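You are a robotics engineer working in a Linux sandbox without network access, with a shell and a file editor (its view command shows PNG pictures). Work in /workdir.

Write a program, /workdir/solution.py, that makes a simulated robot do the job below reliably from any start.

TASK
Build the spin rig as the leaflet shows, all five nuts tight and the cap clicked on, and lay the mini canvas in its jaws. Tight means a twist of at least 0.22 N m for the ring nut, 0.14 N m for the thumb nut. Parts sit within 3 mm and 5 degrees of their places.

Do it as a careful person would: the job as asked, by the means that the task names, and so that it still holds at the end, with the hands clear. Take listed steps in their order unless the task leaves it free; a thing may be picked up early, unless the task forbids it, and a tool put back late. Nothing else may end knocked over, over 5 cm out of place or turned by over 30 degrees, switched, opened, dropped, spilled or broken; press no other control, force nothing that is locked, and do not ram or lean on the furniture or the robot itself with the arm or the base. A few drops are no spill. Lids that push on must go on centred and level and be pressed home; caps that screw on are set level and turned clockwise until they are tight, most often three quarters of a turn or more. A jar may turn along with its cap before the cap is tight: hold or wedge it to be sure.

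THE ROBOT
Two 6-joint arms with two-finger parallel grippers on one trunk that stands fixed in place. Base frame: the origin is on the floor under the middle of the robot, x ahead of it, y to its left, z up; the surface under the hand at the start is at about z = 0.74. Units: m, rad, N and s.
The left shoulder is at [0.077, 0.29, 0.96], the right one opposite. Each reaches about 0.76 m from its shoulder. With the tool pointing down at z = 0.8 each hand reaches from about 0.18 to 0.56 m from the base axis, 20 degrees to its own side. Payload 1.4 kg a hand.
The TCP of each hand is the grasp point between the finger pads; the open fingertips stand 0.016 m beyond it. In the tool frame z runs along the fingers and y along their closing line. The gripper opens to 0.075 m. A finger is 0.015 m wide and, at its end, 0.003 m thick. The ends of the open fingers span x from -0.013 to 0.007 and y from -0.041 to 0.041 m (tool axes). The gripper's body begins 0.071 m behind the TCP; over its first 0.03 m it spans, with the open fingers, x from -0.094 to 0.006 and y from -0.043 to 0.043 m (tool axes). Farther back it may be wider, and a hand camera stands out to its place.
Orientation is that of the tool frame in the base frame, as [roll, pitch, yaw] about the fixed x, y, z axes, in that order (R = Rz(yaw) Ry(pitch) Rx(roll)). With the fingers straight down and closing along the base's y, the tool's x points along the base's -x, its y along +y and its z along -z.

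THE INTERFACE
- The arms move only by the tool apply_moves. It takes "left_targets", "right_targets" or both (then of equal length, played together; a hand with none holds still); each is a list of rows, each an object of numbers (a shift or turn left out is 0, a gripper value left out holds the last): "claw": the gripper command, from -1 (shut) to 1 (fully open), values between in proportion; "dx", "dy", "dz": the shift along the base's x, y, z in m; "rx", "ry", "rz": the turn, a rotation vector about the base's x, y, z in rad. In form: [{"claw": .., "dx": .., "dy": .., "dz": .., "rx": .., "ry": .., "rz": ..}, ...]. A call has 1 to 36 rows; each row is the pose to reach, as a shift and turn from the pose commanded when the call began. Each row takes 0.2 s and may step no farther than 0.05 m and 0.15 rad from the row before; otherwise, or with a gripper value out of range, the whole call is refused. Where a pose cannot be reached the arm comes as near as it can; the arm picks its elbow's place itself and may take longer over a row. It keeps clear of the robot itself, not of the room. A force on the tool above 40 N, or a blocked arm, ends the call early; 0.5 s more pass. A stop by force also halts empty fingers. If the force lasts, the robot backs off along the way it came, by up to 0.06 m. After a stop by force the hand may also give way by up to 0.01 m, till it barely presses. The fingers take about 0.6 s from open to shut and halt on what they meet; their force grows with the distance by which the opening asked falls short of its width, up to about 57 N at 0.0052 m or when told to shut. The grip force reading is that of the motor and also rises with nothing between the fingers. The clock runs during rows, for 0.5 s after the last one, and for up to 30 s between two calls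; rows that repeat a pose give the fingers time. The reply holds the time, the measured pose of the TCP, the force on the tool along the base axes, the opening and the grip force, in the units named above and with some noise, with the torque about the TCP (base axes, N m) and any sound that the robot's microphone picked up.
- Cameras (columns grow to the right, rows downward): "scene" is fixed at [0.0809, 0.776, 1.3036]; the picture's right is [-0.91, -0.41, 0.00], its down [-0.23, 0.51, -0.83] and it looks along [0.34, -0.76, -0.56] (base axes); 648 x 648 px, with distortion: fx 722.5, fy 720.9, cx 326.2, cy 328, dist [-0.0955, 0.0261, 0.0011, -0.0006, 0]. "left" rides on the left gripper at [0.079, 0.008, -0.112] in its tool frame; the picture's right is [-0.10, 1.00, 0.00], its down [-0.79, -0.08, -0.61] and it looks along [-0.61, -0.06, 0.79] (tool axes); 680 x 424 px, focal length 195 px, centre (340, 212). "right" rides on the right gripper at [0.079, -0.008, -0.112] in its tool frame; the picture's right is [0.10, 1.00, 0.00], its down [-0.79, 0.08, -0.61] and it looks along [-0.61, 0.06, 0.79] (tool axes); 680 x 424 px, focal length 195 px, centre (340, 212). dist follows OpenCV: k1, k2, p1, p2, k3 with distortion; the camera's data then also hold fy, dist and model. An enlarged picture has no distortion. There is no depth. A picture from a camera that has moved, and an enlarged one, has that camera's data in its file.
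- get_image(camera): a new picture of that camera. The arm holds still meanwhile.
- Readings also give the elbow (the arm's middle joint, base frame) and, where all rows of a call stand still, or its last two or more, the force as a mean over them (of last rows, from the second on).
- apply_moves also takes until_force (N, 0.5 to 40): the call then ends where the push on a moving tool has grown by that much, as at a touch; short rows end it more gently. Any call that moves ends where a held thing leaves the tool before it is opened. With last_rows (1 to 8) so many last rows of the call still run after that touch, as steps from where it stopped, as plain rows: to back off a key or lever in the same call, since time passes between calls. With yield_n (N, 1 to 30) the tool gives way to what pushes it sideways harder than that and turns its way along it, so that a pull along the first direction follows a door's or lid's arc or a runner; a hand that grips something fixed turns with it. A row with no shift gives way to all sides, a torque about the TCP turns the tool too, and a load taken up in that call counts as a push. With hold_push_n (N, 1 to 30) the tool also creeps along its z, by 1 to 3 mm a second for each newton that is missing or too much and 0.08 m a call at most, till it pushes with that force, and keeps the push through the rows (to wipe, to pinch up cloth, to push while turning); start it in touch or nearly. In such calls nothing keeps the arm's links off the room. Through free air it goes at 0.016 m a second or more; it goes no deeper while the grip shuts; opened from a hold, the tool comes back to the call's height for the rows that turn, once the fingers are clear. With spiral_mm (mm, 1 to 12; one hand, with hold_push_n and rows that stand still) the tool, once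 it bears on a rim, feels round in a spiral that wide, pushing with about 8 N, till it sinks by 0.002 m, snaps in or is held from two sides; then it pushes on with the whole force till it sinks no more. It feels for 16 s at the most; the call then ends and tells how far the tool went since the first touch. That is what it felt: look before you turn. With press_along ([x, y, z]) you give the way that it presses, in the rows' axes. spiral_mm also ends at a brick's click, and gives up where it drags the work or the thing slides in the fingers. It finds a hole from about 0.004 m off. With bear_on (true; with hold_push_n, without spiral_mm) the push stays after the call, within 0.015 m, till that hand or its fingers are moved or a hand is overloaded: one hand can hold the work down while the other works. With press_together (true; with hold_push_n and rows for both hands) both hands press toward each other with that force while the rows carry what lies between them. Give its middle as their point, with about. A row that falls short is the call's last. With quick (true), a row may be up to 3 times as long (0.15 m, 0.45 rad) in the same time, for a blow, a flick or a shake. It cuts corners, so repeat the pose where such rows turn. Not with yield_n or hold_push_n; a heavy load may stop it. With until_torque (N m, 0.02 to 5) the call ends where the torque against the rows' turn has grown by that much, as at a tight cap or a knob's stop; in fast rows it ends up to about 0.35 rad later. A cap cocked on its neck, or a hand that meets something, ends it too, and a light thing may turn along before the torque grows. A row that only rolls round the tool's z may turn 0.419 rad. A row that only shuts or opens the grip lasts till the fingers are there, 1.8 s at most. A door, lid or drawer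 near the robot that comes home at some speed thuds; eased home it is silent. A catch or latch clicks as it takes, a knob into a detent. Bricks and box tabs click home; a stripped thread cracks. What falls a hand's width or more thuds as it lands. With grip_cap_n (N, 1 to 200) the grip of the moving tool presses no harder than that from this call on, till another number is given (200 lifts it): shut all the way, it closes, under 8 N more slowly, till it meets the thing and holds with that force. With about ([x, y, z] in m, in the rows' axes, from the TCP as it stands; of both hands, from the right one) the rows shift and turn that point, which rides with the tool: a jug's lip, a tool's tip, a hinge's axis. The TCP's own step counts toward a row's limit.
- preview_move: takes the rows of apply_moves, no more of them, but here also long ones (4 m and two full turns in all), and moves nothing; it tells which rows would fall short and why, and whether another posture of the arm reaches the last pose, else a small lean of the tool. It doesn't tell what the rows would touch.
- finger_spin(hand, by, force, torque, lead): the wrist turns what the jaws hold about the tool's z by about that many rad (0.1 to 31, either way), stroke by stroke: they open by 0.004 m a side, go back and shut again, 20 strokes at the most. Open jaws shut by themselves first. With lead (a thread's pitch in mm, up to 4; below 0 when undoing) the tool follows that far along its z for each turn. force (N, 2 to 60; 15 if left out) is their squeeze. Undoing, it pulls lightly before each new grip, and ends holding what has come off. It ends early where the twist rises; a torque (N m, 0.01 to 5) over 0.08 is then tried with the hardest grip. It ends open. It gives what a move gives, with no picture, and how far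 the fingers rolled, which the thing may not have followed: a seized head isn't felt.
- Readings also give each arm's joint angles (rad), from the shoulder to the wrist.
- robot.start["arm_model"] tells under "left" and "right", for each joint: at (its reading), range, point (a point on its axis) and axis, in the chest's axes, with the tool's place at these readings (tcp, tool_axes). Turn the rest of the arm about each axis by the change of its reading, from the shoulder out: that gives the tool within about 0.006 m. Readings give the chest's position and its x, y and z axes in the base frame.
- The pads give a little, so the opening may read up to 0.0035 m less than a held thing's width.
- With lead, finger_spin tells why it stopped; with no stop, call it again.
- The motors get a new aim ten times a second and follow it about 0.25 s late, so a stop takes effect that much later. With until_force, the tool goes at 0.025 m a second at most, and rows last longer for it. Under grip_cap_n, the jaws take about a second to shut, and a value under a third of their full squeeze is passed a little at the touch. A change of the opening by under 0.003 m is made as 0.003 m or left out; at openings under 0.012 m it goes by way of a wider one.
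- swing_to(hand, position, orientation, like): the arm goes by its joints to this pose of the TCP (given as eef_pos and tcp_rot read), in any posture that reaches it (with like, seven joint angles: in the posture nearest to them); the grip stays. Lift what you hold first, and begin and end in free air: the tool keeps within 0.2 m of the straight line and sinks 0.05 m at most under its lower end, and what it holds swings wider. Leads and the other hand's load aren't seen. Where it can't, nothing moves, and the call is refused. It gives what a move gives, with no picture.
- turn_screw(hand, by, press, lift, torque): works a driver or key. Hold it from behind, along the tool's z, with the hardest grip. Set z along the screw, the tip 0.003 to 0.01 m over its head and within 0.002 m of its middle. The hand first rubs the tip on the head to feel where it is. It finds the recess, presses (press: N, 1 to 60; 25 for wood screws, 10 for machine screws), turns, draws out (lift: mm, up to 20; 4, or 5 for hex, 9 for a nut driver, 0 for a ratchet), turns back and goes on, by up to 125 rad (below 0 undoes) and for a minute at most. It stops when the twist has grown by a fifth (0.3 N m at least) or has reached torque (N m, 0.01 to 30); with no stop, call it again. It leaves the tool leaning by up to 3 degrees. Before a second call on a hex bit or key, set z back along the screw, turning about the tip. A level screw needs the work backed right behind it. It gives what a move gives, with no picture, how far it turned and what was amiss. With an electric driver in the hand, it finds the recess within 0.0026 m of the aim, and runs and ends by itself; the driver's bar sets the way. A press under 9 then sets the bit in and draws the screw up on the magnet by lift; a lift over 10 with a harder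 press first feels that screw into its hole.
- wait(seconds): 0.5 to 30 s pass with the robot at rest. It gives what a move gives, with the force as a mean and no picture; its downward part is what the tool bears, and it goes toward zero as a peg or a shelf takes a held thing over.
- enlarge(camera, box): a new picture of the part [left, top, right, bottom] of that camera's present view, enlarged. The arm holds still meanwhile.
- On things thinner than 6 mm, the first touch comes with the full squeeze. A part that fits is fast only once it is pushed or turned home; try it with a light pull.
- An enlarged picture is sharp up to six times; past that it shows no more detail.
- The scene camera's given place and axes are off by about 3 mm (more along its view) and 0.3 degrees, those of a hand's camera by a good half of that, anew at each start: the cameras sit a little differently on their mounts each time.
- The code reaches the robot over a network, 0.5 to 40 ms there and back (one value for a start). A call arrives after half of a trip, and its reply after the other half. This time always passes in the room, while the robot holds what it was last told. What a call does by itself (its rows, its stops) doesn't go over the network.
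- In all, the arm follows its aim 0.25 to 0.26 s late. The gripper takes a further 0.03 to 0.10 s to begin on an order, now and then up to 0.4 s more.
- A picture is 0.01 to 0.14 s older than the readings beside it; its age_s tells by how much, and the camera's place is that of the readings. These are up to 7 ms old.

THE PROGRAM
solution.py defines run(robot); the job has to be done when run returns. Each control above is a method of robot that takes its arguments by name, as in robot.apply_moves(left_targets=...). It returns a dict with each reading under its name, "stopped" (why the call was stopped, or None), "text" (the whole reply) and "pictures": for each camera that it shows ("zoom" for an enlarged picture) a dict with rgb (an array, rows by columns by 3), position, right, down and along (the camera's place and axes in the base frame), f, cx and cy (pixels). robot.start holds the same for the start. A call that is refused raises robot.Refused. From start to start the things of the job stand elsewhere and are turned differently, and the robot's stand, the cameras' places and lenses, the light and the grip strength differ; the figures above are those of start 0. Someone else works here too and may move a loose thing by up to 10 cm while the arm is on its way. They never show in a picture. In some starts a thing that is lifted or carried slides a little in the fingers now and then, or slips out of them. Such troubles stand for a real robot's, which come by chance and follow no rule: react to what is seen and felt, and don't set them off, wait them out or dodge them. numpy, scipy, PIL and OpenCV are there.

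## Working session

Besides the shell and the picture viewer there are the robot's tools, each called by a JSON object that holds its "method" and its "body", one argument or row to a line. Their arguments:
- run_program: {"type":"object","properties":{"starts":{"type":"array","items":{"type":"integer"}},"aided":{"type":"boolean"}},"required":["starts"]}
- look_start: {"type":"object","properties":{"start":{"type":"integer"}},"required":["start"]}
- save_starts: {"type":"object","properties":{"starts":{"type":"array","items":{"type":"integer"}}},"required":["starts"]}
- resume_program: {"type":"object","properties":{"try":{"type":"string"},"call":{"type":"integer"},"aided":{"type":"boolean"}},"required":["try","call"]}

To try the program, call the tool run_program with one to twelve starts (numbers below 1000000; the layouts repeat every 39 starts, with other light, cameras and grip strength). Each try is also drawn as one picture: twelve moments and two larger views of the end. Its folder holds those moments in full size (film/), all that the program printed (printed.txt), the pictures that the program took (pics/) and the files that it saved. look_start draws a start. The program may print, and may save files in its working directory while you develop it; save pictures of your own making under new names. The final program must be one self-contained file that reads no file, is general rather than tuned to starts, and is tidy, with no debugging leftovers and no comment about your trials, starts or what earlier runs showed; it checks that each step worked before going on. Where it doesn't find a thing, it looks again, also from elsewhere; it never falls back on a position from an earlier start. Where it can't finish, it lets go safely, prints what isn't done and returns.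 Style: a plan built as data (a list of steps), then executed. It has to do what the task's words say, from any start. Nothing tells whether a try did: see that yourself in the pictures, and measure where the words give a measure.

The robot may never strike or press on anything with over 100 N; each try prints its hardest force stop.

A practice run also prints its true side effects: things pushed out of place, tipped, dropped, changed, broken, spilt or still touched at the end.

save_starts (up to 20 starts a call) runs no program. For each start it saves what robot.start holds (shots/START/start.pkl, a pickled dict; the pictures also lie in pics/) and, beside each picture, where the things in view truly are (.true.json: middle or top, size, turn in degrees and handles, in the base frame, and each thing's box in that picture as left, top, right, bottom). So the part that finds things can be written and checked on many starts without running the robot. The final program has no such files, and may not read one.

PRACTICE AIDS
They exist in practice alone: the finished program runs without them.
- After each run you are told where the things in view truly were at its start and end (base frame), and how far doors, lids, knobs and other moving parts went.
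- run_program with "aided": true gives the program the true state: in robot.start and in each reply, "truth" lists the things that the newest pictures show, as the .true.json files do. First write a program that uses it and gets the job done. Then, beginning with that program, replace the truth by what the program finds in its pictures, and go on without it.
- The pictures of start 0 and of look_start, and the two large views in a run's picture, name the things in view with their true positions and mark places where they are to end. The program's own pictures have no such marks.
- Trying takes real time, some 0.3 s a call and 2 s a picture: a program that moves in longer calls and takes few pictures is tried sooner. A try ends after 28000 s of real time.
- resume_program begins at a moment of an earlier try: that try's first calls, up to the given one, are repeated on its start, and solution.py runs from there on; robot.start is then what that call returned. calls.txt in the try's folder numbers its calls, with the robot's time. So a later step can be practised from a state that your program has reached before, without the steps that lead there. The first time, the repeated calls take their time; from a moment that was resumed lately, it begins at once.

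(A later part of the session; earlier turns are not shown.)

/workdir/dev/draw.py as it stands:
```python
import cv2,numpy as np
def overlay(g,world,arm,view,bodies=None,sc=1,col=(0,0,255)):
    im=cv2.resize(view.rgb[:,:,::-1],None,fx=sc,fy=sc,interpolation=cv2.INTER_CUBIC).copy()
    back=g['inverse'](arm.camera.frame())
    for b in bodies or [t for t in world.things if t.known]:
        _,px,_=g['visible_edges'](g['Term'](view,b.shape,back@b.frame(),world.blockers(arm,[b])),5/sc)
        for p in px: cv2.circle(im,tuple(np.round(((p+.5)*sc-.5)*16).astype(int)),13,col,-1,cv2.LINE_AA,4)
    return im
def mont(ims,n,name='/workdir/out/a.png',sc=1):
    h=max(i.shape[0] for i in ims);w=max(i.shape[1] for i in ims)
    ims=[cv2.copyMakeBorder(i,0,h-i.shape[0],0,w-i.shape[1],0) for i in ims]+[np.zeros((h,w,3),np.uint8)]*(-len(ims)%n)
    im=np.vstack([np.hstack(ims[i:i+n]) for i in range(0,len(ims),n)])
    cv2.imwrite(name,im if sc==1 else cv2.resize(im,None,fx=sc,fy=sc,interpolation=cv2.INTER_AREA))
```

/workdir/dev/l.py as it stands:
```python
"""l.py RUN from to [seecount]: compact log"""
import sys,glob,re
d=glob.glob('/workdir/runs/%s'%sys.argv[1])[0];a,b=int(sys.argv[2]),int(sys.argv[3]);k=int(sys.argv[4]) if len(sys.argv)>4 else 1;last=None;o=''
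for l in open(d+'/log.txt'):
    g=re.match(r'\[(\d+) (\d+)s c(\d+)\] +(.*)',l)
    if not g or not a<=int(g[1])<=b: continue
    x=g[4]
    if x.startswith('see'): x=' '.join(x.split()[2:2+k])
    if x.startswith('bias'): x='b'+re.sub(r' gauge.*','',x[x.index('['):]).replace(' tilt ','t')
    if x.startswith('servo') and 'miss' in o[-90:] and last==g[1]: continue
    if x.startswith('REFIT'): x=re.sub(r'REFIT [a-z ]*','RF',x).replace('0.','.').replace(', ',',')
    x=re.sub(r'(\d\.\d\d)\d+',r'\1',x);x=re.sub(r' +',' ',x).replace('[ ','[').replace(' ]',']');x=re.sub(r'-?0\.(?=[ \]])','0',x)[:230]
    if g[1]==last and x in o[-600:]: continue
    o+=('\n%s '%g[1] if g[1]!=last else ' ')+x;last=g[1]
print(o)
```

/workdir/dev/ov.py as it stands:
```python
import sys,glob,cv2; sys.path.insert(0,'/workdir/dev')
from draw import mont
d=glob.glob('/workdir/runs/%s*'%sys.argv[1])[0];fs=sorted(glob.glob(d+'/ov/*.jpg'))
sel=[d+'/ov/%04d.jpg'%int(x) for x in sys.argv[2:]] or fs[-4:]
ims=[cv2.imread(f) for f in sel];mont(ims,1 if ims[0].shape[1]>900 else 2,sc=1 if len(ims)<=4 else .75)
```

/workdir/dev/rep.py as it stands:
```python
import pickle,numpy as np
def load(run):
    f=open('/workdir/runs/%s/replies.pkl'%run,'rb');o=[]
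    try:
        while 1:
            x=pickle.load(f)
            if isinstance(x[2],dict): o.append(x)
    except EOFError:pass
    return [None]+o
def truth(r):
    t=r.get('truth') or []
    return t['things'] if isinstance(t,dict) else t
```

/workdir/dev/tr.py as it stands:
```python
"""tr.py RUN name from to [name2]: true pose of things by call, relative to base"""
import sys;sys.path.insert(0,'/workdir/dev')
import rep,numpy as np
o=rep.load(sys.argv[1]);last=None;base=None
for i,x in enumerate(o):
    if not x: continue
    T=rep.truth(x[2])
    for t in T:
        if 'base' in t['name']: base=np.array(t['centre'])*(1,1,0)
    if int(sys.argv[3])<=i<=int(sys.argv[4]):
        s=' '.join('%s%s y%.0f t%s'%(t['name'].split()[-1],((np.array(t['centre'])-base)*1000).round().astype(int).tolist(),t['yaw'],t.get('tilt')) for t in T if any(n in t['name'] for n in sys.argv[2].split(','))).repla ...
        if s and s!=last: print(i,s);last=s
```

```bash
cd /workdir; cat src/n_mount.py src/z_plan.py
```

```text
# ---------------------------------------------------------------- fitting a held part onto the rig

PASSED = 0.0023
IN_HAND_DRIFT = np.array([0.2 * MM, 0.05 * MM, 0.2 * MM, 0.2 * DEG, 0.6 * DEG, 0.2 * DEG])
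ABOVE_ENTRY = 0.015
LIGHT_PUSH = 1.3


def check_seat(world, arm, thing, peg, felt=True):
    """Looks whether a fitted part lies where it is thought to. It may also hang higher or askew on its peg, or have fallen off.

    A part that was not felt going down, and is not seen well, counts as seated only if it lies nowhere else.
    """
    carrier, place = thing.parent, thing.local
    view, doubtful = watch_rig(world, arm, (thing.middle(), 0.14 if thing.kind is CANVAS else 0.08), [thing])
    if felt and not doubtful:
        return
    frames = [carrier.frame() @ raised(place, height) for height in np.arange(0, peg + 0.003, 0.005)]
    if thing.kind is THUMB_NUT:
        frames += [nudged(frames[0], (0, 0, 0.004, 0.5 * np.cos(way), 0.5 * np.sin(way), 0)) for way in np.arange(8) * np.pi / 4]
    support = world.refit(arm, view, thing, frames, doubts(1.2, 2.5, 6 if thing.kind in (JAW, THUMB_NUT) else 1.5, 4 * bool(thing.kind.period)))
    off = gap(thing.local, place)
    if support > WELL_SEEN and (length(off[:2]) > 0.003 or off[2] > 0.003 or length(off[3:5]) > 4.5 * DEG):
        thing.put(None, thing.frame(), doubts(1, 1, 2, 2))
        thing.fitted = False
        raise Trouble('the %s does not lie on its seat' % thing.kind.name)
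    if support < (0.25 if felt else WELL_SEEN):
        thing.lose()
        if support > 0.4:
            search_round(world, [thing], thing.middle()[:2], 3)
        if thing.known or support <= 0.4:
            raise Dropped('the %s is not on the rig' % thing.kind.name)
    thing.mount(carrier, place, doubts(0.5, 0.7, 0.7, 2 if thing.kind.period else 0))


class Mating:
    """A held part on its way down onto its seat, which is given in the axes of the part that carries it.

    catches are the heights above the seat at which it may catch, the highest first. eye is the arm whose camera watches.
    """

    def __init__(self, world, arm, carrier, seat, catches):
        self.world, self.arm, self.thing, self.carrier, self.seat, self.catches = world, arm, arm.held, carrier, seat, catches
        self.misjudged, self.rocks = 0.0, arm.held.kind in (JAW, THUMB_NUT, CANVAS)
        self.hold, self.eye = arm.held.local, arm

    def tool(self, height, aside=(0, 0, 0), lean=(0, 0, 0)):
        return nudged(self.carrier.frame() @ self.seat, np.r_[(height + self.misjudged) * UP + aside, lean]) @ inverse(self.thing.local)

    def miss(self):
        return gap(self.thing.frame(), self.carrier.frame() @ self.seat)

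    def height(self):
        return self.miss()[2] - self.misjudged

    def observe(self):
        """Looks at the part and its seat."""
        middle = (self.carrier.frame() @ self.seat + self.thing.frame())[:3, 3] / 2
        touching = self.height() < self.catches[0] + 0.002
        self.thing.doubt(IN_HAND_DRIFT * (1 + touching))
        spot = middle, 0.075 if self.eye is self.arm else 0.14
        view, slid = watch_rig(self.world, self.eye, spot, [self.thing], 1.5 if self.rocks and touching else 0.35)
        if slid:
            refit_held(self.world, self.arm, view, self.eye)
        LOG('   miss', self.miss() * ([1000] * 3 + [57.3] * 3))
        if length(gap(self.thing.local, self.hold)[3:]) > 20 * DEG:
            raise Trouble('the %s has turned in the fingers' % self.thing.kind.name)
        if touching and length(self.miss()[:2]) > 0.012:
            raise Trouble('the %s has gone down beside its seat' % self.thing.kind.name)

    def centre(self, height):
        glide(self.arm, self.tool(height), 0.006)
        servo(self.arm, lambda: self.tool(height), self.observe, self.thing.local[:3, 3], 0.0012)

    def feel_height(self):
        """Sets the part on the peg beside its hole, to learn how far its height is misjudged."""
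        aside = 0.005 * unit(self.arm.frame()[:3, 1] * (1, 1, 0))
        glide(self.arm, self.tool(self.catches[0] + 0.004, aside), 0.004)
        glide(self.arm, self.tool(self.catches[0] - 0.004, aside), 0.003, free=False)
        self.misjudged = float(np.clip(self.height() - self.catches[0], -0.003, 0.003))
        LOG('   felt', self.miss() * ([1000] * 3 + [57.3] * 3))
        glide(self.arm, self.tool(self.catches[0] + 0.004, aside), 0.004)
        self.centre(self.catches[0] + 0.003)

    def sweep(self, way, tilt):
        """Dips one side of the part's hole, draws that side in against the peg and levels the part, bearing down lightly."""
        height, rows, reach = self.height(), np.arange(1, 19), min(0.0055, 0.37 * self.thing.shape.ball[1])
        offsets = np.interp(rows, (0, 4, 10, 15, 18), (self.miss()[:3] @ way, 0.0025, -reach, -0.7 * reach, 0))
        tilts = np.interp(rows, (0, 4, 10, 15), (0, tilt, tilt, 0))
        tools = [self.tool(height, way * offset, np.cross(UP, way) * lean) for offset, lean in zip(offsets, tilts)]
        checked(self.arm, self.arm.follow(self.arm.joints_for(np.array(tools)), rest=0, free=False,
                                          bend=self.arm.bend_for(-LIGHT_PUSH * UP, self.thing.frame()[:3, 3])))
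        LOG('   swept', self.miss() * ([1000] * 3 + [57.3] * 3))

    def dab(self, aside):
        """Lifts the part off and sets it down again a little aside, so that it does not drag the rotor round."""
        height = self.height()
        tools = [self.tool(height + lift * MM, share * aside) for lift, share in ((2.5, 0), (4, -0.5), (4, 0.5), (3, 1), (1, 1), (-1, 1), (-3, 1))]
        checked(self.arm, self.arm.follow(self.arm.joints_for(np.array(tools)), rest=0, free=False))
        LOG('   dabbed', self.miss() * ([1000] * 3 + [57.3] * 3))

    def feel_way(self, stalls):
        """Works a part that has caught. It is swept along the fingers' closing line, since it would pivot in them otherwise."""
        way = unit(self.arm.frame()[:3, 1] * (1, 1, 0))
        if self.thing.kind in BARS and self.height() < 0.012 and stalls % 4 or self.rocks and stalls % 3 != 1:
            self.dab(turn(2.4 * (stalls - 1) * UP) @ unit(self.miss()[:3] * (1, 1, 0)) * -0.0016)
        else:
            way = turn(self.world.rng.normal(0, 0.1 * stalls) * UP) @ way
            self.sweep(way if way @ self.miss()[:3] > 0 else -way, (3 if self.thing.kind.large and self.height() < 0.013 else 7) * DEG)

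    def pass_below(self, level, aim):
        """Lowers the part toward aim till it is seen to be below level, feeling for the way where it catches.

        The longer it stays just above that level, the likelier it is that its height is only misjudged.
        """
        lowest, stalls = self.height(), 0
        while stalls < 15:
            if stalls % 5 == 4:
                self.centre(self.height() + 0.004)
            glide(self.arm, self.tool(max(aim, self.height() - (0.005 if stalls else 0.014))), 0.003, free=False)
            LOG('   sank %.1f' % (aim * 1000), self.miss() * ([1000] * 3 + [57.3] * 3))
            if self.rocks or not level < self.height() < lowest - 0.004:
                self.observe()
            if self.height() < level + self.rocks * min(0.0003 * stalls, 0.0027 if self.thing.kind.knurled else 0.0013):
                return
            if self.height() < lowest - 0.004:
                lowest, stalls = self.height(), 0
            else:
                stalls += 1
                self.feel_way(stalls)
        raise Trouble('the %s does not go down onto its seat' % self.thing.kind.name)

    def sink(self, floor):
        """Lowers the part past all catches till it is this high above its seat."""
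        for catch in self.catches:
            if self.height() > catch + 0.006:
                self.pass_below(catch + 0.006, catch + 0.002)
            if self.height() > catch - PASSED:
                self.pass_below(catch - PASSED, max(catch - 2 * PASSED, floor - 0.002))
        self.pass_below(floor + PASSED, floor - 0.002)
        if length(self.miss()[:2]) > 0.0055:
            raise Trouble('the %s has gone down beside its seat' % self.thing.kind.name)

    def press(self):
        """Bears down on the part harder and harder till it snaps home or tips, and eases off again. Tells whether it snapped."""
        arm, joints = self.arm, self.arm.joints()
        bend = arm.bend_for(-UP, self.thing.frame()[:3, 3])
        for force in range(4, 33, 4):
            before = self.miss()[:3]
            done = arm.follow(np.tile(arm.joints(), (2, 1)), rest=1, free=False, bend=np.outer((force - 2, force), bend))
            LOG('   pressed', force, self.miss() * ([1000] * 3 + [57.3] * 3), arm.force, arm.heard)
            if 'snap' in arm.heard or not done or length(self.miss()[:3] - before) > 0.0055:
                break
        arm.follow(np.tile(joints, (3, 1)), rest=0, free=False, bend=np.outer((0.6, 0.3, 0), force * bend))
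        return 'snap' in arm.heard

    def start(self):
        """Carries the part to just above its first catch. The canvas shows only its edge to the hand that holds it."""
        go_before(self.world, self.arm, self.tool(self.catches[0] + ABOVE_ENTRY))
        if self.thing.kind is CANVAS and overlook(self.world, self.arm.partner, self.thing):
            self.eye = self.arm.partner
            self.thing.doubt(SEEN_EDGE_ON)
        self.observe()
        self.centre(self.catches[0] + 0.003)

    def release(self, rest=0.0):
        """Lets go of the part, which lies on its seat or this high above it."""
        let_go(self.arm)
        self.thing.mount(self.carrier, raised(self.seat, rest), doubts(0.4, 0.7 if rest else 0.3, 0.5, 1.0 if self.thing.kind.period else 0))
        self.world.settle_rotor()

    def leave(self, rest=0.0):
        """Lets go of the part and looks how it lies."""
        felt = self.thing.known
        self.release(rest)
        if self.thing.kind is HUB:
            scan_rotor(self.world, self.arm)
        check_seat(self.world, self.eye, self.thing, self.catches[0] - rest, felt)
        LOG('SITS', self.thing.kind.name, gap(self.thing.local, self.seat) * ([1000] * 3 + [57.3] * 3))
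# ---------------------------------------------------------------- the plan

def take_stock(world, step):
    """Finds the base and the parts."""
    if not world.one(BASE).known:
        for arm in world.arms:
            find_camera(world, arm)
    seek(world, [thing for thing in world.things if thing.kind in KIT], LIKELY)
    if not world.one(BASE).known:
        raise Trouble('the base was not found')
    world.mark_ground()


def slip_on(world, step):
    mating = best_mating(world, fetch(world, step), step)
    with suppress(Dropped):
        mating.start()
        mating.sink(step.rest + as_held(mating.arm).hover)
    mating.leave(step.rest)


def screw_on(world, step):
    def slack_nuts():
        return [nut for nut in world.all(step.kind) if nut.fitted and not nut.tight]
    if not slack_nuts():
        slip_on(world, step)
    CHECKPOINT(world)
    tighten(world, step, slack_nuts()[0])


def click_on(world, step):
    mating = best_mating(world, fetch(world, step), step)
    mating.start()
    mating.arm.heard = ''
    mating.feel_height()
    mating.sink(step.rest)
    if not mating.press():
        raise Trouble('the %s did not click' % step.kind.name)
    mating.release()


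def lay_in(world, step):
    arm = fetch(world, step)
    mating, seat = best_laying(world, arm, step)
    mating.start()
    mating.sink(step.rest)
    drop = gap(seat @ as_held(arm).tool, mating.seat @ as_held(arm).tool)[2]
    open_hand(arm)
    glide(arm, raised(arm.frame(), drop), 0.004)
    mating.seat = seat
    mating.leave()


def stand_back(world, step):
    free_hands(world, keep=False)
    for arm in world.arms:
        park(world, arm)


def unload(world, step):
    """Lowers what a hand could not put away straight onto what is below it, and lets go."""
    for arm in world.arms:
        if arm.held:
            way = line_to(arm, raised(arm.frame(), -0.25), 0.004)
            arm.follow(way[:np.argmax(room_on_way(world, arm, way) < 0) + 1], free=False)
            let_go(arm)
    stand_back(world, step)


class Step:
    """One thing to do with the count-th part of a kind. It may catch at heights above its seat and comes to rest at another, all in mm."""

    def __init__(self, action, kind=None, seats=(), catches=(), rest=0.0, pitch=0.0, twist=0.0, count=1):
        self.action, self.kind, self.seats, self.twist, self.count = action, kind, seats, twist, count
        self.catches, self.rest, self.pitch = np.multiply(catches, MM), rest * MM, pitch * MM
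        self.thread = 2 * np.pi * rest / pitch if pitch else 0.0

    def is_done(self, world):
        return sum(thing.fitted and (thing.tight or not self.twist) for thing in world.all(self.kind)) >= self.count

    def __str__(self):
        return self.action.__name__.replace('_', ' ') + (' (%s)' % self.kind.name if self.kind else '')


def on(carrier, z, x=0.0, yaws=range(0, 360, 15)):
    return [Seat(carrier, np.array([upright(x * MM, 0, z * MM, yaw * DEG) for yaw in yaws]))]


JAW_SEATS = [seat for bar in BARS for x, yaw in ((92.7, 0), (-92.7, 180)) for seat in on(bar, 10, x, [yaw])]
STUD_SEATS = [seat for bar in BARS for x in (113, -113) for seat in on(bar, 15.5, x)]
STAND_BACK, UNLOAD = Step(stand_back), Step(unload)
PLAN = [
    Step(take_stock),
    Step(make_room_for_column),
    Step(slip_on, WASHER, on(BASE, 30), (62, 56)),
    Step(slip_on, CAGE, on(BASE, 35), (57, 51)),
    Step(slip_on, WASHER, on(BASE, 41), (51, 45), count=2),
    Step(slip_on, BUSH, on(BASE, 46), (46, 40)),
    Step(slip_on, SLEEVE, on(BASE, 10), (82, 36, 20)),
    Step(slip_on, HUB, on(BASE, HUB_SEAT), (46, 38)),
    Step(make_room_for_rotor),
    Step(slip_on, LOWER_BAR, on(HUB, 8, yaws=(0, 180)), (38, 31, 6)),
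    Step(slip_on, UPPER_BAR, on(LOWER_BAR, 0, yaws=(90, -90)), (33, 26, 5)),
    Step(slip_on, WIDE_WASHER, on(HUB, 18), (28, 21)),
    Step(screw_on, RING_NUT, on(HUB, 22), (24, 17.5), rest=4.5, pitch=1.5, twist=0.22),
    Step(click_on, CAP, on(BASE, 86), (6,), rest=1.5),
    *[Step(slip_on, JAW, JAW_SEATS, (17, 5), count=count) for count in (1, 2, 3, 4)],
    *[Step(screw_on, THUMB_NUT, STUD_SEATS, (11.5, 9.5), rest=6, pitch=1, twist=0.14, count=count) for count in (1, 2, 3, 4)],
    Step(lay_in, CANVAS, on(HUB, 46, yaws=range(0, 360, 90)), (12,)),
]


# ---------------------------------------------------------------- carrying out the plan

ATTEMPTS = 8
PATIENCE = 3000  # seconds on the robot's clock, after which no step is tried again


def free_hands(world, keep):
    """Takes both hands into free air. What they hold is put down, unless it is to be kept."""
    for arm in world.arms:
        back_off(world, arm)
    world.settle_rotor()
    for arm in world.arms:
        if arm.held and not keep:
            set_down(world, arm, free_spots(world, arm.held))


def accomplish(world, step):
    """Tries a step till it has worked, keeping less distance each time that there was no room. Tells whether it has."""
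    caution = 1.0
    for attempt in range(ATTEMPTS):
        for arm in world.arms:
            arm.caution = caution
        try:
            if attempt:
                free_hands(world, keep=step.kind is CANVAS or bool(step.seats) and attempt % 2)
            if not step.is_done(world):
                step.action(world, step)
            return True
        except (Trouble, world.robot.Refused) as trouble:
            print('%s: %s' % (step, trouble))
            LOG('TROUBLE', TRACE())
            CHECKPOINT(world)
            caution *= 0.45 if isinstance(trouble, NoRoom) else 1
        if step in PLAN and max(arm.clock for arm in world.arms) > PATIENCE:
            break
    return False


def execute(world, steps):
    """Goes through the steps as far as they work, clears the hands and tells what is left."""
    left = list(itertools.dropwhile(lambda step: accomplish(world, step), steps))
    if not accomplish(world, STAND_BACK):
        accomplish(world, UNLOAD)
    print('Not done: ' + '; '.join(map(str, left)) if left else 'The spin rig is built and the canvas lies in its jaws.')


def run(robot):
    execute(World(robot), PLAN)
```

```bash
cd /workdir; cat src/p_fetch.py src/h_world.py
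```

```text
# ---------------------------------------------------------------- getting a part into the right hand

STAGING_COST, DIP_COST = 1.5, 7.0
ROTOR_DISC = Shape().drum(130, 52, 106)
Seat = namedtuple('Seat', 'carrier frames')
Seat.__doc__ = 'A place on the rig: the kind of part that carries it, and the poses that fill it, in the axes of that part.'
Errand = namedtuple('Errand', 'cost thing choice onward angle spots', defaults=[None, None, None, 0.0, None])
Errand.__doc__ = 'How to take a thing after turning the rotor by angle; spots are places to set it down on first, and their costs.'
NO_WAY = Errand(np.inf)


def open_seats(world, step):
    taken = [thing.frame()[:3, 3] for thing in world.all(step.kind) if thing.fitted]
    return [seat for seat in step.seats
            if all(length(carry(world.one(seat.carrier).frame(), seat.frames[0, :3, 3]) - place) > 0.009 for place in taken)]


def rate_seats(world, arm, thing, step, grasps):
    """For each grasp, open seat and pose on it, the cost of fitting the thing so."""
    goals = np.array([world.one(seat.carrier).frame() @ seat.frames for seat in open_seats(world, step)])
    return rate_places(world, arm, thing, grasps, raised(goals, step.rest), step.catches[0] + ABOVE_ENTRY)


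def rate_fitting(world, thing, step, angle):
    """For each arm and grasp, the least cost of fitting the thing with the rotor turned so."""
    with world.one(HUB).turned(angle):
        costs = {arm: rate_seats(world, arm, thing, step, GRASPS[thing.kind]).min(axis=(1, 2)) for arm in world.arms}
    if thing.kind is CANVAS:
        return {arm: np.tile((cost.reshape(len(DIPS), -1) + DIP_COST * DIPS[:, None]).min(axis=0), len(DIPS)) for arm, cost in costs.items()}
    return costs


def errand_for(world, thing, onward, angle=0.0, spots=None):
    with world.one(HUB).turned(angle):
        choice = best_pick(world, thing, onward, world.arms)
    return Errand(choice.cost + turning_cost(angle), thing, choice, onward, angle, spots) if choice else NO_WAY


def cheapest(errands, enough):
    """The first of the errands that costs no more than enough, else the cheapest."""
    best = NO_WAY
    for errand in errands:
        best = errand if errand.cost < best.cost else best
        if best.cost <= enough:
            break
    return best


def free_spots(world, thing):
    """Poses on the table with room round them, as near as may be to where both arms work well. The canvas goes back on its block."""
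    turns, caution = np.array([upright(0, 0, 0, yaw) for yaw in np.arange(24) * NOTCH]), world.arms[0].caution
    if thing.kind is CANVAS:
        return (world.one(RISER).frame() @ turns @ CANVAS.usual[0])[None]
    spots = np.array([(x, y, TABLE_Z + 0.004) for x in np.arange(0.23, 0.5, 0.015) for y in np.arange(-0.48, 0.49, 0.015)])
    radius = 0.015 + 0.025 * caution if thing.kind.large else thing.shape.ball[1]
    clear = np.minimum(np.linalg.norm(spots[:, :2] - world.one(BASE).frame()[:2, 3], axis=1) - 0.13,
                       0.025 - (spots[:, :2] @ world.ground[:, :2].T + world.ground[:, 2]).max(axis=1))
    for other in world.things:
        if other.known and other is not thing and not other.fitted:
            level = spots + (other.frame()[2, 3] - TABLE_Z) * UP
            clear = np.minimum(clear, other.shape.distance(carry(inverse(other.frame()), level)))
    reaches = np.linalg.norm(spots[:, None, :2] - np.array(list(SHOULDERS.values()))[:, :2], axis=2)
    costs = reaches.max(axis=1) - 3 * np.minimum(clear - radius, 0.04) + 0.5 * np.abs(spots[:, 0] - 0.33)
    costs[clear < min(radius + 0.015, clear.max())] = np.inf
    chosen = [thing.rested] if thing.kind in BARS and thing.parent in world.arms and thing.rested[2, 3] < TABLE_Z + 0.002 else []
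    while len(chosen) < 8 / caution and costs.min() < np.inf:
        chosen.append(upright(*spots[costs.argmin(), :2], TABLE_Z, 0))
        costs[np.linalg.norm(spots - chosen[-1][:3, 3], axis=1) < 0.07] = np.inf
    return np.array(chosen)[:, None] @ turns[::2]


def stagings(world, thing, onward, turns):
    """Errands that take a thing to a place from which it can go on, whichever way the rotor stands."""
    grasps, spots = GRASPS[thing.kind], free_spots(world, thing)
    with world.sparing(ROTOR_DISC, world.one(BASE).frame()):
        holding = {arm: rate_places(world, arm, thing, grasps, spots, STANDOFF) for arm in world.arms}
    own = np.array([grasp.cost for grasp in grasps])
    after = np.min([(holding[arm] + (onward[arm] + own)[:, None, None]).min(axis=0) for arm in world.arms], axis=0)
    if len(spins(thing.kind)) > 4:
        after[:] = after.min(axis=1, keepdims=True)
    totals = {arm: (holding[arm] + after).min(axis=(1, 2)) + STAGING_COST for arm in world.arms}
    return (errand_for(world, thing, totals, angle, (spots, after)) for angle in turns)


def leanings(kind, grasp):
    """How a grasp stands to the table when its thing does so upright, or leaning; it costs much where it may then topple."""
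    skin, axis = kind.shape.skin(0.004), unit(grasp.tool[:3, 1] * (1, 1, 0))
    half = (skin @ np.cross(axis, UP)).max()
    safe = min(0.6 * np.arctan2(half, kind.shape.ball[0][2]), np.arcsin(min(0.012 / half, 1)))
    shares = (0, 0.5, -0.5, 1, -1) + (1.5, -1.5, 2.5, -2.5, 4, -4) * (kind in RIGHTING_GRASPS)
    for share, flip in itertools.product(shares, (0, np.pi) if kind in REVERSIBLE else (0,)):
        rotation = turn((flip + share * safe) * axis)
        yield grasp._replace(tool=pose(-(skin @ rotation[2]).min() * UP, rotation) @ grasp.tool, cost=3 * abs(share))


def best_landing(world, arm, spots, extra):
    """The best pose in which to set the held thing down on one of the spots, which cost this much extra, and how high to let go."""
    thing, least, landing = arm.held, np.inf, None
    for grasp in [as_held(arm)] if thing.kind is CANVAS else leanings(thing.kind, as_held(arm)):
        if grasp.cost + np.min(extra) < least:
            costs = rate_places(world, arm, thing, [grasp], spots, STANDOFF)[0] + extra + grasp.cost
            if costs.min() < least:
                least, landing = costs.min(), (spots.reshape(-1, 4, 4)[costs.argmin()] @ grasp.tool @ thing.local, grasp.hover)
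    if landing is None:
        raise NoRoom('there is no place to set the %s down' % thing.kind.name)
    LOG('set down', landing[0][:3, 3] * 1000, least, angle_between(landing[0][:3, 2], UP) / DEG)
    return landing


def set_down(world, arm, spots, extra=0.0):
    """Sets the held thing down in the best of these poses."""
    thing, (goal, hover) = arm.held, best_landing(world, arm, spots, extra)

    def tool(height):
        return raised(goal, height) @ inverse(thing.local)
    go_before(world, arm, tool(0.04))
    watch_held(world, arm)
    if length(gap(tool(0.04), arm.frame())[3:]) > 12 * DEG:
        raise Trouble('the %s has turned in the fingers' % thing.kind.name)
    glide(arm, tool(hover + 0.008), 0.008)
    glide(arm, tool(hover - 0.003), 0.003, free=False)
    place = upright(*thing.middle()[:2], spots[0, 0, 2, 3], yaw_of(thing.frame()))
    let_go(arm)
    thing.found(place)
    inspect(world, arm, thing)


def carry_out(world, errand):
    return pick(world, errand.thing, errand.choice, errand.onward).arm


def loose_things(world, kind):
    """The things of a kind that lie about, as far as they are known."""
    loose = [thing for thing in world.all(kind) if not thing.fitted]
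    if not any(thing.known for thing in loose):
        seek(world, loose[:1], PASSABLE)
    if not any(thing.known for thing in loose):
        raise Trouble('no %s was found' % kind.name)
    return [thing for thing in loose if thing.known]


def anyhow(world, thing):
    """What each grasp of a thing costs afterwards, when any will do."""
    return {arm: np.zeros(len(grasps_of(thing))) for arm in world.arms}


def best_errand(world, step):
    """The best way to fetch a part for the step: straight, after a turn of the rotor, or by way of another place."""
    loose = loose_things(world, step.kind)
    things = [thing for thing in loose if not thing.has_fallen()]
    turns = free_turns(world) if world.one(HUB).fitted else [0.0]
    turns = [angle for angle in turns if abs(angle) < 3.5 * NOTCH or round(angle / NOTCH) % 2 == 0]
    if not things:
        spots = [free_spots(world, loose[0])]
        return cheapest((errand_for(world, loose[0], anyhow(world, loose[0]), angle, spots) for angle in turns), BEARABLE_COST)
    fitting = lru_cache(None)(lambda angle: rate_fitting(world, things[0], step, angle))
    best = cheapest((cheapest([errand_for(world, thing, fitting(angle), angle) for thing in things], 0) for angle in turns), FAIR_COST)
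    LOG('direct', best.cost, best.angle / DEG)
    if best.cost > BEARABLE_COST and step.kind is not CANVAS:
        onward = {arm: np.min([fitting(angle)[arm] + turning_cost(angle) for angle in turns], axis=0) for arm in world.arms}
        staged = (errand for thing in things for errand in stagings(world, thing, onward, turns[:7]))
        best = cheapest(itertools.chain([best], staged), BEARABLE_COST)
        LOG('staged', best.cost, best.angle / DEG)
    return best


def fetch(world, step):
    """Takes a part for the step with a hand that can fit it, and tells that arm. Parts that stay out of reach are looked for anew."""
    for arm in world.arms:
        if arm.held:
            watch_held(world, arm)
            return arm
    for _ in range(6):
        errand = best_errand(world, step)
        if errand is NO_WAY:
            break
        if errand.angle:
            turn_rotor(world, errand.angle)
        elif errand.spots:
            set_down(world, carry_out(world, errand), *errand.spots)
        else:
            return carry_out(world, errand)
    if world.arms[0].caution < 0.3:
        for thing in loose_things(world, step.kind):
            thing.lose()
    raise NoRoom('the %s cannot be brought to its seat' % step.kind.name)


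def best_mating(world, arm, step):
    """Chooses the seat for the held part."""
    seats, costs = open_seats(world, step), rate_seats(world, arm, arm.held, step, [as_held(arm)])[0]
    LOG('place cost', costs.min())
    if costs.min() == np.inf:
        raise NoRoom('the %s cannot be fitted as it is held' % step.kind.name)
    seat, way = np.unravel_index(costs.argmin(), costs.shape)
    return Mating(world, arm, world.one(seats[seat].carrier), seats[seat].frames[way], step.catches)


def best_laying(world, arm, step):
    """Chooses how the held canvas comes down: as level as the arm can hold it, else with its far side first."""
    hub, grasp, options = world.one(HUB), as_held(arm), []
    ahead = unit(grasp.tool[:3, 2] * (1, 1, 0))
    for seat, dip in itertools.product(step.seats[0].frames, np.arange(0, 19, 2) * DEG):
        tilted = seat @ pose(0.075 * np.abs(ahead).max() * np.sin(dip) * UP, turn(dip * np.cross(UP, ahead)))
        cost = rate_places(world, arm, arm.held, [grasp], (hub.frame() @ tilted)[None], step.catches[0] + ABOVE_ENTRY)[0, 0]
        options.append((cost + 0.6 * DIP_COST * dip, seat, tilted))
    cost, seat, tilted = min(options, key=lambda option: option[0])
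    LOG('lay cost', cost, angle_between(UP, tilted[:3, 2]) / DEG)
    if cost == np.inf:
        raise NoRoom('the canvas cannot be laid as it is held')
    return Mating(world, arm, hub, tilted, step.catches), seat
# ---------------------------------------------------------------- the scene as it is known

ROUNDS = ((1, 4), (1, 3), (0, 3), (0, 2), (0, 2))
SEEN, WELL_SEEN = 0.5, 0.75
FEW_POINTS = 30
PLAY_ON_SEAT = {LOWER_BAR: doubts(0.15, 0.05, 0.05, 0.3), UPPER_BAR: doubts(0.15, 0.05, 0.05, 0.5), JAW: doubts(0.2, 0.1, 0.3, 1.1)}
Sighting = namedtuple('Sighting', 'terms slopes cov fit support count')


def shape_doubt(term):
    """How far a fit may be off because edges are blurred and the shape is not quite true, mostly along the line of sight."""
    along = np.r_[term.frame[:3, 3], 0, 0, 0] * (0.001 + 0.04 * MM / term.shape.ball[1])
    return np.diag(doubts(0.06, 0.06, 0.1, 0.1) ** 2) + np.outer(along, along)


class Thing(Body):
    def __init__(self, belief, kind):
        super().__init__(belief, kind.shape, None, np.eye(4), np.zeros(6))
        self.kind, self.known, self.fitted = kind, False, kind is BASE
        self.rested, self.seat, self.screwed, self.tight, self.balked = None, None, 0.0, False, False

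    def found(self, frame):
        """Takes it to lie about there, on the table or on what it came on."""
        self.put(None, frame, self.kind.doubts_at(frame, 5))
        self.known = True

    def lose(self):
        """Keeps where it was last seen as the place to search from."""
        self.put(None, self.frame(), np.zeros(6))
        self.known, self.fitted = False, self.kind is BASE

    def mount(self, carrier, seat, sigma):
        """Takes it to be a part of the rig, with this pose on its carrier."""
        self.put(carrier, carrier.frame() @ seat, sigma)
        self.known, self.fitted, self.seat = True, True, seat

    def stir(self, sigma):
        """Allows for a fitted part having moved about its seat."""
        self.local = nudged(self.seat, 0.7 * gap(self.local, self.seat))
        self.belief.fade(self.slot, 0.7, sigma)

    def was_seen(self):
        return self.frame()[2, 3] > 0

    def has_fallen(self):
        return self.frame()[2, 2] < 0.5

    def rides_on(self, carrier):
        return self.parent is carrier or (isinstance(self.parent, Thing) and self.parent.rides_on(carrier))

    @contextmanager
    def turned(self, angle):
        """For a while, supposes it turned about its own axis."""
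        local, self.local = self.local, self.local @ upright(0, 0, 0, angle)
        yield
        self.local = local

    def middle(self):
        return carry(self.frame(), self.shape.ball[0])


class World:
    """Both arms and all things, and the means to check them against pictures."""

    def __init__(self, robot):
        self.robot, self.belief, self.rng = robot, Belief(), np.random.default_rng(0)
        self.arms = [Arm(robot, side, self.belief) for side in SHOULDERS]
        self.arms[0].partner, self.arms[1].partner = self.arms[::-1]
        self.things = [Thing(self.belief, kind) for kind in KIT + FURNITURE for _ in range(kind.count)]
        self.gauges = {kind.shape: Gauge(self.belief, kind.shape) for kind in KIT + FURNITURE}
        self.spared, self.base_slid, self.ground = [], False, None

    @contextmanager
    def sparing(self, shape, frame):
        """For a while, supposes this room to be taken."""
        self.spared.append((shape, frame, 0.0))
        yield
        self.spared.pop()

    def all(self, kind):
        return [thing for thing in self.things if thing.kind is kind]

    def one(self, kind):
        return self.all(kind)[0]

    def mark_ground(self):
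        """Notes the area between the things that stand on the table, which is surely table too."""
        points = np.vstack([carry(thing.frame(), thing.shape.skin(0.006)) for thing in self.things if thing.known and thing.kind is not STAND])
        self.ground = ConvexHull(points[points[:, 2] < TABLE_Z + 0.012, :2]).equations

    def rotor(self):
        hub = self.one(HUB)
        return [thing for thing in self.things if thing.fitted and (thing is hub or thing.rides_on(hub))]

    def loosen_rotor(self, yaw, tilt):
        """Allows for the hub having turned and rocked by about so many degrees, and for the play of what is on it."""
        for part in self.rotor():
            if part.kind is HUB:
                part.seat = upright(0, 0, HUB_SEAT * MM, yaw_of(part.local))
                part.stir(doubts(0.1 + 0.2 * tilt, 0.05 + 0.2 * tilt, tilt, yaw))
            elif part.kind is JAW or part.kind in BARS and not self.one(RING_NUT).tight:
                part.stir(PLAY_ON_SEAT[part.kind])
            if part.kind is UPPER_BAR:
                part.doubt(doubts(0.03, 0, 0.02, 0.15 * yaw))

    def settle_rotor(self):
        """Takes the rotor to stand level on its bearing, as it does when no hand bears on it."""
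        hub, base = self.one(HUB), self.one(BASE)
        if hub.fitted:
            hub.mount(base, upright(0, 0, HUB_SEAT * MM, yaw_of(hub.local)), doubts(0.4, 0.2, 0.5, 4))

    def robot_solids(self, arm):
        """The shapes of an arm but for its camera, with their poses."""
        frames, tool = link_frames(arm.side, arm.joints()), arm.frame()
        solids = [(shape, frames[link]) for link, shape in ARM_LINKS.items()] + [(PALM, tool)]
        return solids + [(shapes[sign], finger.frame()) for sign, finger in arm.fingers.items()
                         for shapes in (FINGERS, FINGER_ROOTS)]

    def blockers(self, arm, but=()):
        """All that may hide something from this arm's camera, but for the bodies named."""
        other, back = arm.partner, inverse(arm.camera.frame())
        own = [body.shape for body in but if body.parent is arm]
        solids = [(shape, frame, 1.0 * MM) for shape, frame in self.robot_solids(arm)[2:] if shape not in own]
        solids += [(shape, frame, 6 * MM) for shape, frame in self.robot_solids(other) + [(CAMERA_STALK, other.frame()), (PLATFORM, np.eye(4))]]
        solids += [(thing.shape, thing.frame(), -0.2 * MM if thing.kind in (BOARD, RISER, BASE) else 0.3 * MM)
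                   for thing in self.things if thing.known and thing not in but]
        return [(shape, back @ frame, margin) for shape, frame, margin in solids]

    def sight(self, arm, views, bodies, rounds=ROUNDS, draws=700):
        """Fits bodies to pictures that this arm has just taken, without yet believing the outcome."""
        back, blockers = inverse(arm.camera.frame()), self.blockers(arm, bodies)
        terms, slopes = [], []
        for body in bodies:
            frame, slope = back @ body.frame(), self.belief.slopes(arm.camera, body)
            if body.shape in self.gauges:
                slope[:3, self.gauges[body.shape].slot] = frame[:3, 3:]
                frame[:3, 3] *= 1 + self.gauges[body.shape].share
            near = [item for item in blockers if may_cover(body.shape, frame, *item[:2])]
            terms += [Term(view, body.shape, frame, near) for view in views]
            slopes += [slope] * len(views)
        slopes = np.vstack(slopes)
        cov = slopes @ self.belief.cov @ slopes.T + block_diag(*[
            np.tile(shape_doubt(term), (len(views), len(views))) for term in terms[::len(views)]])
        fit = fit_edges(terms, cov, rounds, search_all(terms, cov, len(views), self.rng, draws) if draws else None)
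        counts = fit.counts.reshape(len(bodies), -1).sum(axis=1)
        support = (fit.support * fit.counts).reshape(len(bodies), -1).sum(axis=1) / np.maximum(counts, 1)
        return Sighting(terms, slopes, cov, fit, dict(zip(bodies, support)), dict(zip(bodies, counts)))

    def believe(self, sighting, least=SEEN, but=()):
        """Takes in the fits of those bodies that were well seen, and tells which these are."""
        seen = [body for body, support in sighting.support.items() if support > least and sighting.count[body] >= 12 and body not in but]
        sound = np.repeat([body in seen for body in sighting.support], len(sighting.terms) // len(sighting.support))
        self.belief.absorb(sighting.slopes, sighting.cov, block_diag(*sighting.fit.information * sound[:, None, None]),
                           (sighting.fit.pull * sound[:, None]).ravel())
        return seen

    def doubtful(self, sighting, things):
        """Those of the things that were in sight but did not fit well. A knurled outline never fits as well as a smooth one."""
        return [thing for thing in things
                if sighting.count[thing] >= FEW_POINTS and sighting.support[thing] < WELL_SEEN - 0.16 * thing.kind.knurled]

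    def refit(self, arm, view, thing, frames, sigma):
        """Fits a thing as it is thought to lie, or afresh from one of some poses if that is clearly better. Tells how well it fits."""
        def trial():
            sighting = self.sight(arm, [view], [thing])
            return sighting.support[thing] * min(sighting.count[thing] / FEW_POINTS, 1), sighting, thing.local, self.belief.cov.copy()
        trials = [trial()]
        for frame in itertools.takewhile(lambda _: trials[-1][0] < 0.9, frames):
            thing.put(thing.parent, frame, sigma)
            trials.append(trial())
        best, needed = max(trials, key=lambda trial: trial[0]), np.interp(trials[0][0], (0.3, 0.9), (0.58, 0.97))
        support, sighting, thing.local, self.belief.cov = best if best[0] > needed else trials[0]
        self.believe(sighting)
        LOG('  REFIT' if best[0] > needed else '  kept', thing.kind.name, np.round([trial[0] for trial in trials], 2).tolist(), gap(thing.local, trials[0][2]) * ([1000] * 3 + [57.3] * 3))
        return support
```

```bash
cd /workdir; cat src/m_handle.py; python dev/l.py 064_start103 66 90 | cut -c1-220 | head -80
```

```text
# ---------------------------------------------------------------- taking and setting down

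PIVOTS = np.array([0, 20, -20, 40, -40, 60, -60, 80, -80]) * DEG
SLIDING = np.array([2 * MM, 0.3 * MM, 2.5 * MM, 1.5 * DEG, 9 * DEG, 1.5 * DEG])
SEEN_EDGE_ON = np.array([5 * MM, 1 * MM, 5 * MM, 1.5 * DEG, 3 * DEG, 1.5 * DEG])


def spot_of(thing, margin=0.012):
    return thing.middle(), thing.shape.ball[1] + margin


def neighbours(world, thing):
    """What a thing rests on, and may be fitted together with it."""
    return [world.one(BOARD)] if thing.kind.on_rib(thing.frame()) and world.one(BOARD).known else []


def scan_rotor(world, arm):
    """Tries all turns of the rotor that look different on a picture, and takes the one that meets clearly the most edges."""
    hub = world.one(HUB)
    parts = [part for part in world.rotor() if part.kind in BARS] or [hub]
    radius = parts[0].shape.ball[1]
    view, back = close_up(arm, hub.middle(), radius + 0.03), inverse(arm.camera.frame())
    view = view.level(int(np.log2(max(view.focal * radius / length(carry(back, hub.middle())) / 60, 1))))
    blockers = [item for item in world.blockers(arm, world.rotor()) if item[0].ball[1] > 0.021]
    angles, merits = np.arange(-90 / len(parts), 90 / len(parts)) * DEG, []
    for angle in angles:
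        with hub.turned(angle):
            edges = [visible_edges(Term(view, part.shape, back @ part.frame(), blockers), 2.0) for part in parts]
        merits.append(sum(np.sum(view.edginess(pixels[None], normals) - 0.2) for _, pixels, normals in edges if len(pixels)))
    LOG('scan', angles[np.argmax(merits)] / DEG, np.max(merits) - np.median(merits))
    if np.max(merits) > np.median(merits) + 12:
        hub.local = hub.local @ upright(0, 0, 0, angles[np.argmax(merits)])


def watch_rig(world, arm, spot, also=(), rocking=0.35):
    """Fits the rig, and what else is named, to a close-up of a (point, radius) spot.

    Returns the picture and those of the things named that did not fit well.
    """
    for effort, (yaw, tilt, enough) in enumerate(((1.5, rocking, 0.6), (9, 1.5, 0.6), (3, 1.0, 0.55), (1.5, 1.0, 0.45))):
        if effort:
            world.belief.fade(arm.slot[WOBBLE], 1, 0.008)
        if effort == 2 and world.rotor():
            world.settle_rotor()
            scan_rotor(world, arm)
        world.loosen_rotor(yaw, tilt)
        view = close_up(arm, *spot)
        shown = in_sight(world, arm, view, [thing for thing in world.things if thing.fitted and thing not in also], 6)
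        if not shown and not also:
            return view, []
        sighting = world.sight(arm, [view], list(also) + shown)
        telling = [thing for thing in shown if thing.kind in BARS + (JAW,)] or shown
        weights = [sighting.count[thing] * (0.3 if thing.kind is JAW else 1) for thing in telling]
        support = np.average([sighting.support[thing] for thing in telling] + [1], weights=weights + [1])
        if support > enough:
            doubtful = world.doubtful(sighting, also)
            world.believe(sighting, but=doubtful)
            return view, doubtful
        if any(thing.parent is arm and sighting.support[thing] < 0.3 for thing in world.doubtful(sighting, also)):
            return view, also
        LOG('  RIG?', effort, support)
    base = world.one(BASE)
    if not find_again(world, arm, base):
        base.found(base.frame())
    raise Trouble('the rig was not where it had been')


def servo(arm, target, observe, point, tolerance):
    """Looks and moves till the tool is on the pose that target gives, as judged at a point in the tool's axes. Tells whether it is."""
    for allowed in tolerance * np.array([1, 1, 1.3, 1.7, 2.2, 3]):
        observe()
        miss = carry(target(), point) - carry(arm.frame(), point)
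        tilt = length(gap(target(), arm.frame())[3:])
        LOG('  servo', miss * 1000, 'tilt %.1f' % (tilt / DEG))
        if length(miss[:2]) < allowed and abs(miss[2]) < 1.3 * allowed and tilt < 1.5 * DEG * allowed / tolerance:
            return True
        if length(miss) > 0.02 or tilt > 15 * DEG:
            break
        glide(arm, target(), 0.008)
    return False


def inspect(world, arm, thing):
    """Has a close look at a thing, and finds it again if it is not where it was."""
    if thing.fitted:
        watch_rig(world, arm, (carry(arm.frame(), (0, 0, 0.02)), 0.08))
        return
    view, frames = close_up(arm, *spot_of(thing, 0.02)), [thing.frame()]
    sighting = world.sight(arm, [view], [thing] + neighbours(world, thing))
    if not world.doubtful(sighting, [thing]):
        world.believe(sighting)
        return
    if thing.kind.on_rib(thing.frame()):
        frames += [upright(*thing.middle()[:2], TABLE_Z, yaw) @ thing.kind.usual[yaw > 0] @ upright(0, 0, 0, yaw_of(frames[0]) - yaw)
                   for yaw in range(7)]
    support = world.refit(arm, view, thing, frames, thing.kind.doubts_at(thing.frame(), 4))
    if support < 0.65 and thing.kind in APT_TO_LEAN:
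        support = world.refit(arm, view, thing, [raised(thing.frame(), 0.003)] * 3, ASKEW)
    if support < SEEN:
        find_again(world, arm, thing)
        raise Trouble('the %s was not where it had been' % thing.kind.name)


def refit_held(world, arm, view, eye):
    """Finds how the held thing has slid or pivoted in the fingers, from a picture that the arm eye has just taken."""
    pad, pivots = arm.frame() @ pose((0, 0, PAD_POINT)), (0, 0) if arm.held.kind is CANVAS else PIVOTS
    frames = [pad @ pose(rotation=turn((0, angle, 0))) @ inverse(pad) @ arm.held.frame() for angle in pivots]
    if world.refit(eye, view, arm.held, frames, SEEN_EDGE_ON if arm.held.kind is CANVAS else SLIDING) < 0.8 * SEEN:
        raise Trouble('the %s does not sit well in the fingers' % arm.held.kind.name)


def watch_held(world, arm):
    view = close_up(arm, *spot_of(arm.held))
    sighting = world.sight(arm, [view], [arm.held])
    if world.doubtful(sighting, [arm.held]):
        refit_held(world, arm, view, arm)
    else:
        world.believe(sighting)


def stand_before(world, arm, thing, grasp):
    """Takes the hand, opened as far as a grasp needs, to before a thing."""
    arm.open_to(grasp.width + 2 * FINGER_GAP)
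    go_before(world, arm, backed(thing.frame() @ grasp.tool, STANDOFF))


def approach(world, thing, choice, onward):
    """Takes a hand to before the thing, and tells which grasp is best now that it has been seen from near."""
    for _ in range(3):
        arm, fallen = choice.arm, thing.has_fallen()
        LOG('approach', thing.kind.name, arm.side, 'cost %.2f' % choice.cost, choice.index)
        stand_before(world, arm, thing, choice.grasp)
        inspect(world, arm, thing)
        if thing.has_fallen() != fallen:
            raise Trouble('the %s does not lie as it did' % thing.kind.name)
        choice = best_pick(world, thing, onward, [arm]) or best_pick(world, thing, onward, world.arms)
        if choice is None:
            raise NoRoom('the %s cannot be taken as it lies' % thing.kind.name)
        if choice.arm is arm and length(gap(thing.frame() @ choice.grasp.tool, arm.frame())[3:]) < 0.6:
            break
    return choice


def close_in(world, arm, thing, target, tolerance):
    """Looks and moves till the open fingers stand round a thing."""
    if not servo(arm, target, lambda: inspect(world, arm, thing), (0, 0, PAD_POINT), tolerance):
        raise Trouble('the fingers did not get round the %s' % thing.kind.name)


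def reach_round(world, arm, thing, grasp):
    """Brings the open fingers round a thing."""
    def target(distance=0.0):
        return backed(thing.frame() @ grasp.tool, distance)
    arm.open_to(grasp.width + 2 * FINGER_GAP)
    travel(world, arm, arm.joints_for(target(STANDOFF)))
    glide(arm, target(0.022))
    close_in(world, arm, thing, lambda: target(0.022), 0.0025)
    glide(arm, target(), 0.008)
    close_in(world, arm, thing, target, 0.0014)
    arm.grasp = grasp


def shut_on(arm, thing, force):
    arm.shut(force)
    LOG('  shut %.1f of %.1f' % (arm.opening * 1000, arm.grasp.width * 1000))
    if arm.opening < 0.004 and not thing.fitted:
        thing.lose()
    if not -0.0045 < arm.opening - arm.grasp.width < 0.001 + 0.04 * arm.grasp.dip:
        raise Trouble('the %s is not between the fingers as it should be' % thing.kind.name)


def grip(world, arm, thing, grasp):
    reach_round(world, arm, thing, grasp)
    shut_on(arm, thing, grasp.force)


def take_in_hand(arm, thing):
    """Notes that the gripped thing now rides with the hand, squared and centred by the pads."""
    nominal, thing.rested = inverse(dipped(arm.grasp.tool, -arm.grasp.dip)), thing.frame()
    step = gap(inverse(arm.frame()) @ thing.frame(), nominal) * (1, 0, 1, 0, 1, 0)
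    thing.put(arm, arm.frame() @ nudged(nominal, step), np.array([1 * MM, 0.3 * MM, 0.8 * MM, 2 * DEG, 2 * DEG, 1.5 * DEG]))
    arm.held, thing.fitted, thing.screwed, thing.tight = thing, False, 0.0, False


def pick(world, thing, choice, onward):
    """Takes a loose thing up, and tells how it was taken."""
    choice = approach(world, thing, choice, onward)
    arm = choice.arm
    grip(world, arm, thing, choice.grasp)
    take_in_hand(arm, thing)
    if thing.kind is CANVAS:
        glide(arm, raised(arm.frame(), 0.03 + 0.19 * choice.grasp.dip), 0.006)
    elif thing.frame()[2, 3] > TABLE_Z + 0.025:
        back_off(world, arm)
    else:
        draw_away(world, arm, STANDOFF)
    watch_held(world, arm)
    LOG('  in hand', gap(thing.local, inverse(arm.grasp.tool)) * ([1000] * 3 + [57.3] * 3))
    return choice


def as_held(arm):
    return arm.grasp._replace(tool=inverse(arm.held.local))

66 swept [-0.6 -0.9 52.2 -0.3 -0.2 0]
67 sank 51.4 [0 -1.1 51.6 -0.3 -0.3 0.1]
68 washer:0.93/108:0.1 miss [0 -0.3 51.6 -0.2 -0.4 0.2] b[1. -0.3 0.6]t0
69 sank 1.8 [0.1 0.2 36.8 -0.2 -0.1 0.1]
70 sank 1.8 [-0.5 0.1 22.6 0.1 -0.2 0]
71 sank 1.8 [-0.8 0 7.3 -0.1 0 0]
72 sank 1.8 [-0.4 0.3 3.1 -0.1 0 0]
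73 washer:0.93/83:0.1 miss [-0.3 0 3.4 0 0.2 0] b[0.7 0 -0.6]t0
76 washer:0.73/106:1.3 RF[.73,.83,.81,.86,.8,.78,.75,.4,.42,.36,.15,.16,.15,.14] [-1.5 -1.1 5.2 -1.4 .5 .] TROUBLE EXC Trouble('the bearing washer does not lie on its seat') @ slip_on:19 leave:178 check_seat:26 direct in
78 base:0.94/192:2.2
80 direct 1.03 0.0 approach bearing washer right cost 1.04 1
83 board:0.86/252:0.9
84 washer:0.89/149:2.9
87 washer:0.95/173:0.4 servo [0.9 0.6 -0.2] tilt 2.4
89 washer:0.97/173:0.3 servo [-0.8 -0.2 -0.5] tilt 0.5
```

```bash
cd /workdir; python dev/ov.py 064_start103 73 76 >/dev/null 2>&1; python dev/tr.py 064_start103 'washer' 66 80 | cut -c1-200 | head -30; python dev/l.py 064_start115 52 66 | cut -c1-220; python dev/tr.py 064_start115 'washer' 56 64 | cut -c1-200 | head
```

```text
66 washer[-54,-132,754] y99 t0 washer[-1,0,824] y113 t0 washer[-28,-288,754] y100 t0
69 washer[-54,-132,754] y99 t0 washer[0,0,810] y113 t0 washer[-28,-288,754] y100 t0
70 washer[-54,-132,754] y99 t0 washer[-1,0,796] y113 t0 washer[-28,-288,754] y100 t0
71 washer[-54,-132,754] y99 t0 washer[-1,0,780] y112 t0 washer[-28,-288,754] y100 t0
72 washer[-54,-132,754] y99 t0 washer[-1,0,777] y112 t0 washer[-28,-288,754] y100 t0
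74 washer[-54,-132,754] y99 t0 washer[-1,0,773] y112 t0 washer[-28,-288,754] y100 t0

52 sank 51.4 [-0.2 0.2 52.6 0.1 -0.2 0]
53 washer:0.94/105:0.1 miss [-0.1 0.2 52.7 0.1 -0.3 -0.1] b[-0.1 0.1 0.7]t0
54 sank 0.2 [-0.2 0.5 39. 0 -0.1 0]
55 sank 0.2 [-0.9 0.1 23.1 -0.2 0.3 0.1]
56 sank 0.2 [-0.9 -0.1 7. 0 -0.1 0]
57 sank 0.2 [-0.3 -0.1 1.4 0 0 0]
58 washer:0.91/78:0.1 miss [-0.2 -0.4 1.4 -0.1 0 0] b[-0.3 -0.4 0.4]t0
61 washer:0.70/108:2.7 RF[.74,.83,.86,.91] [-3.7 .9 9.5 -.4 .4 -.] TROUBLE EXC Trouble('the bearing washer does not lie on its seat') @ slip_on:19 leave:178 check_seat:26 direct 0.77 0.0 approach bearing washer right cos
64 bar:0.95/308:1.0
65 washer:0.78/144:1.9
56 washer[-165,-219,754] y85 t0 washer[0,0,779] y76 t0 washer[-170,-379,754] y85 t0
57 washer[-165,-219,754] y85 t0 washer[0,0,774] y76 t0 washer[-170,-379,754] y85 t0
59 washer[-165,-219,754] y85 t0 washer[0,0,773] y76 t0 washer[-170,-379,754] y85 t0
```

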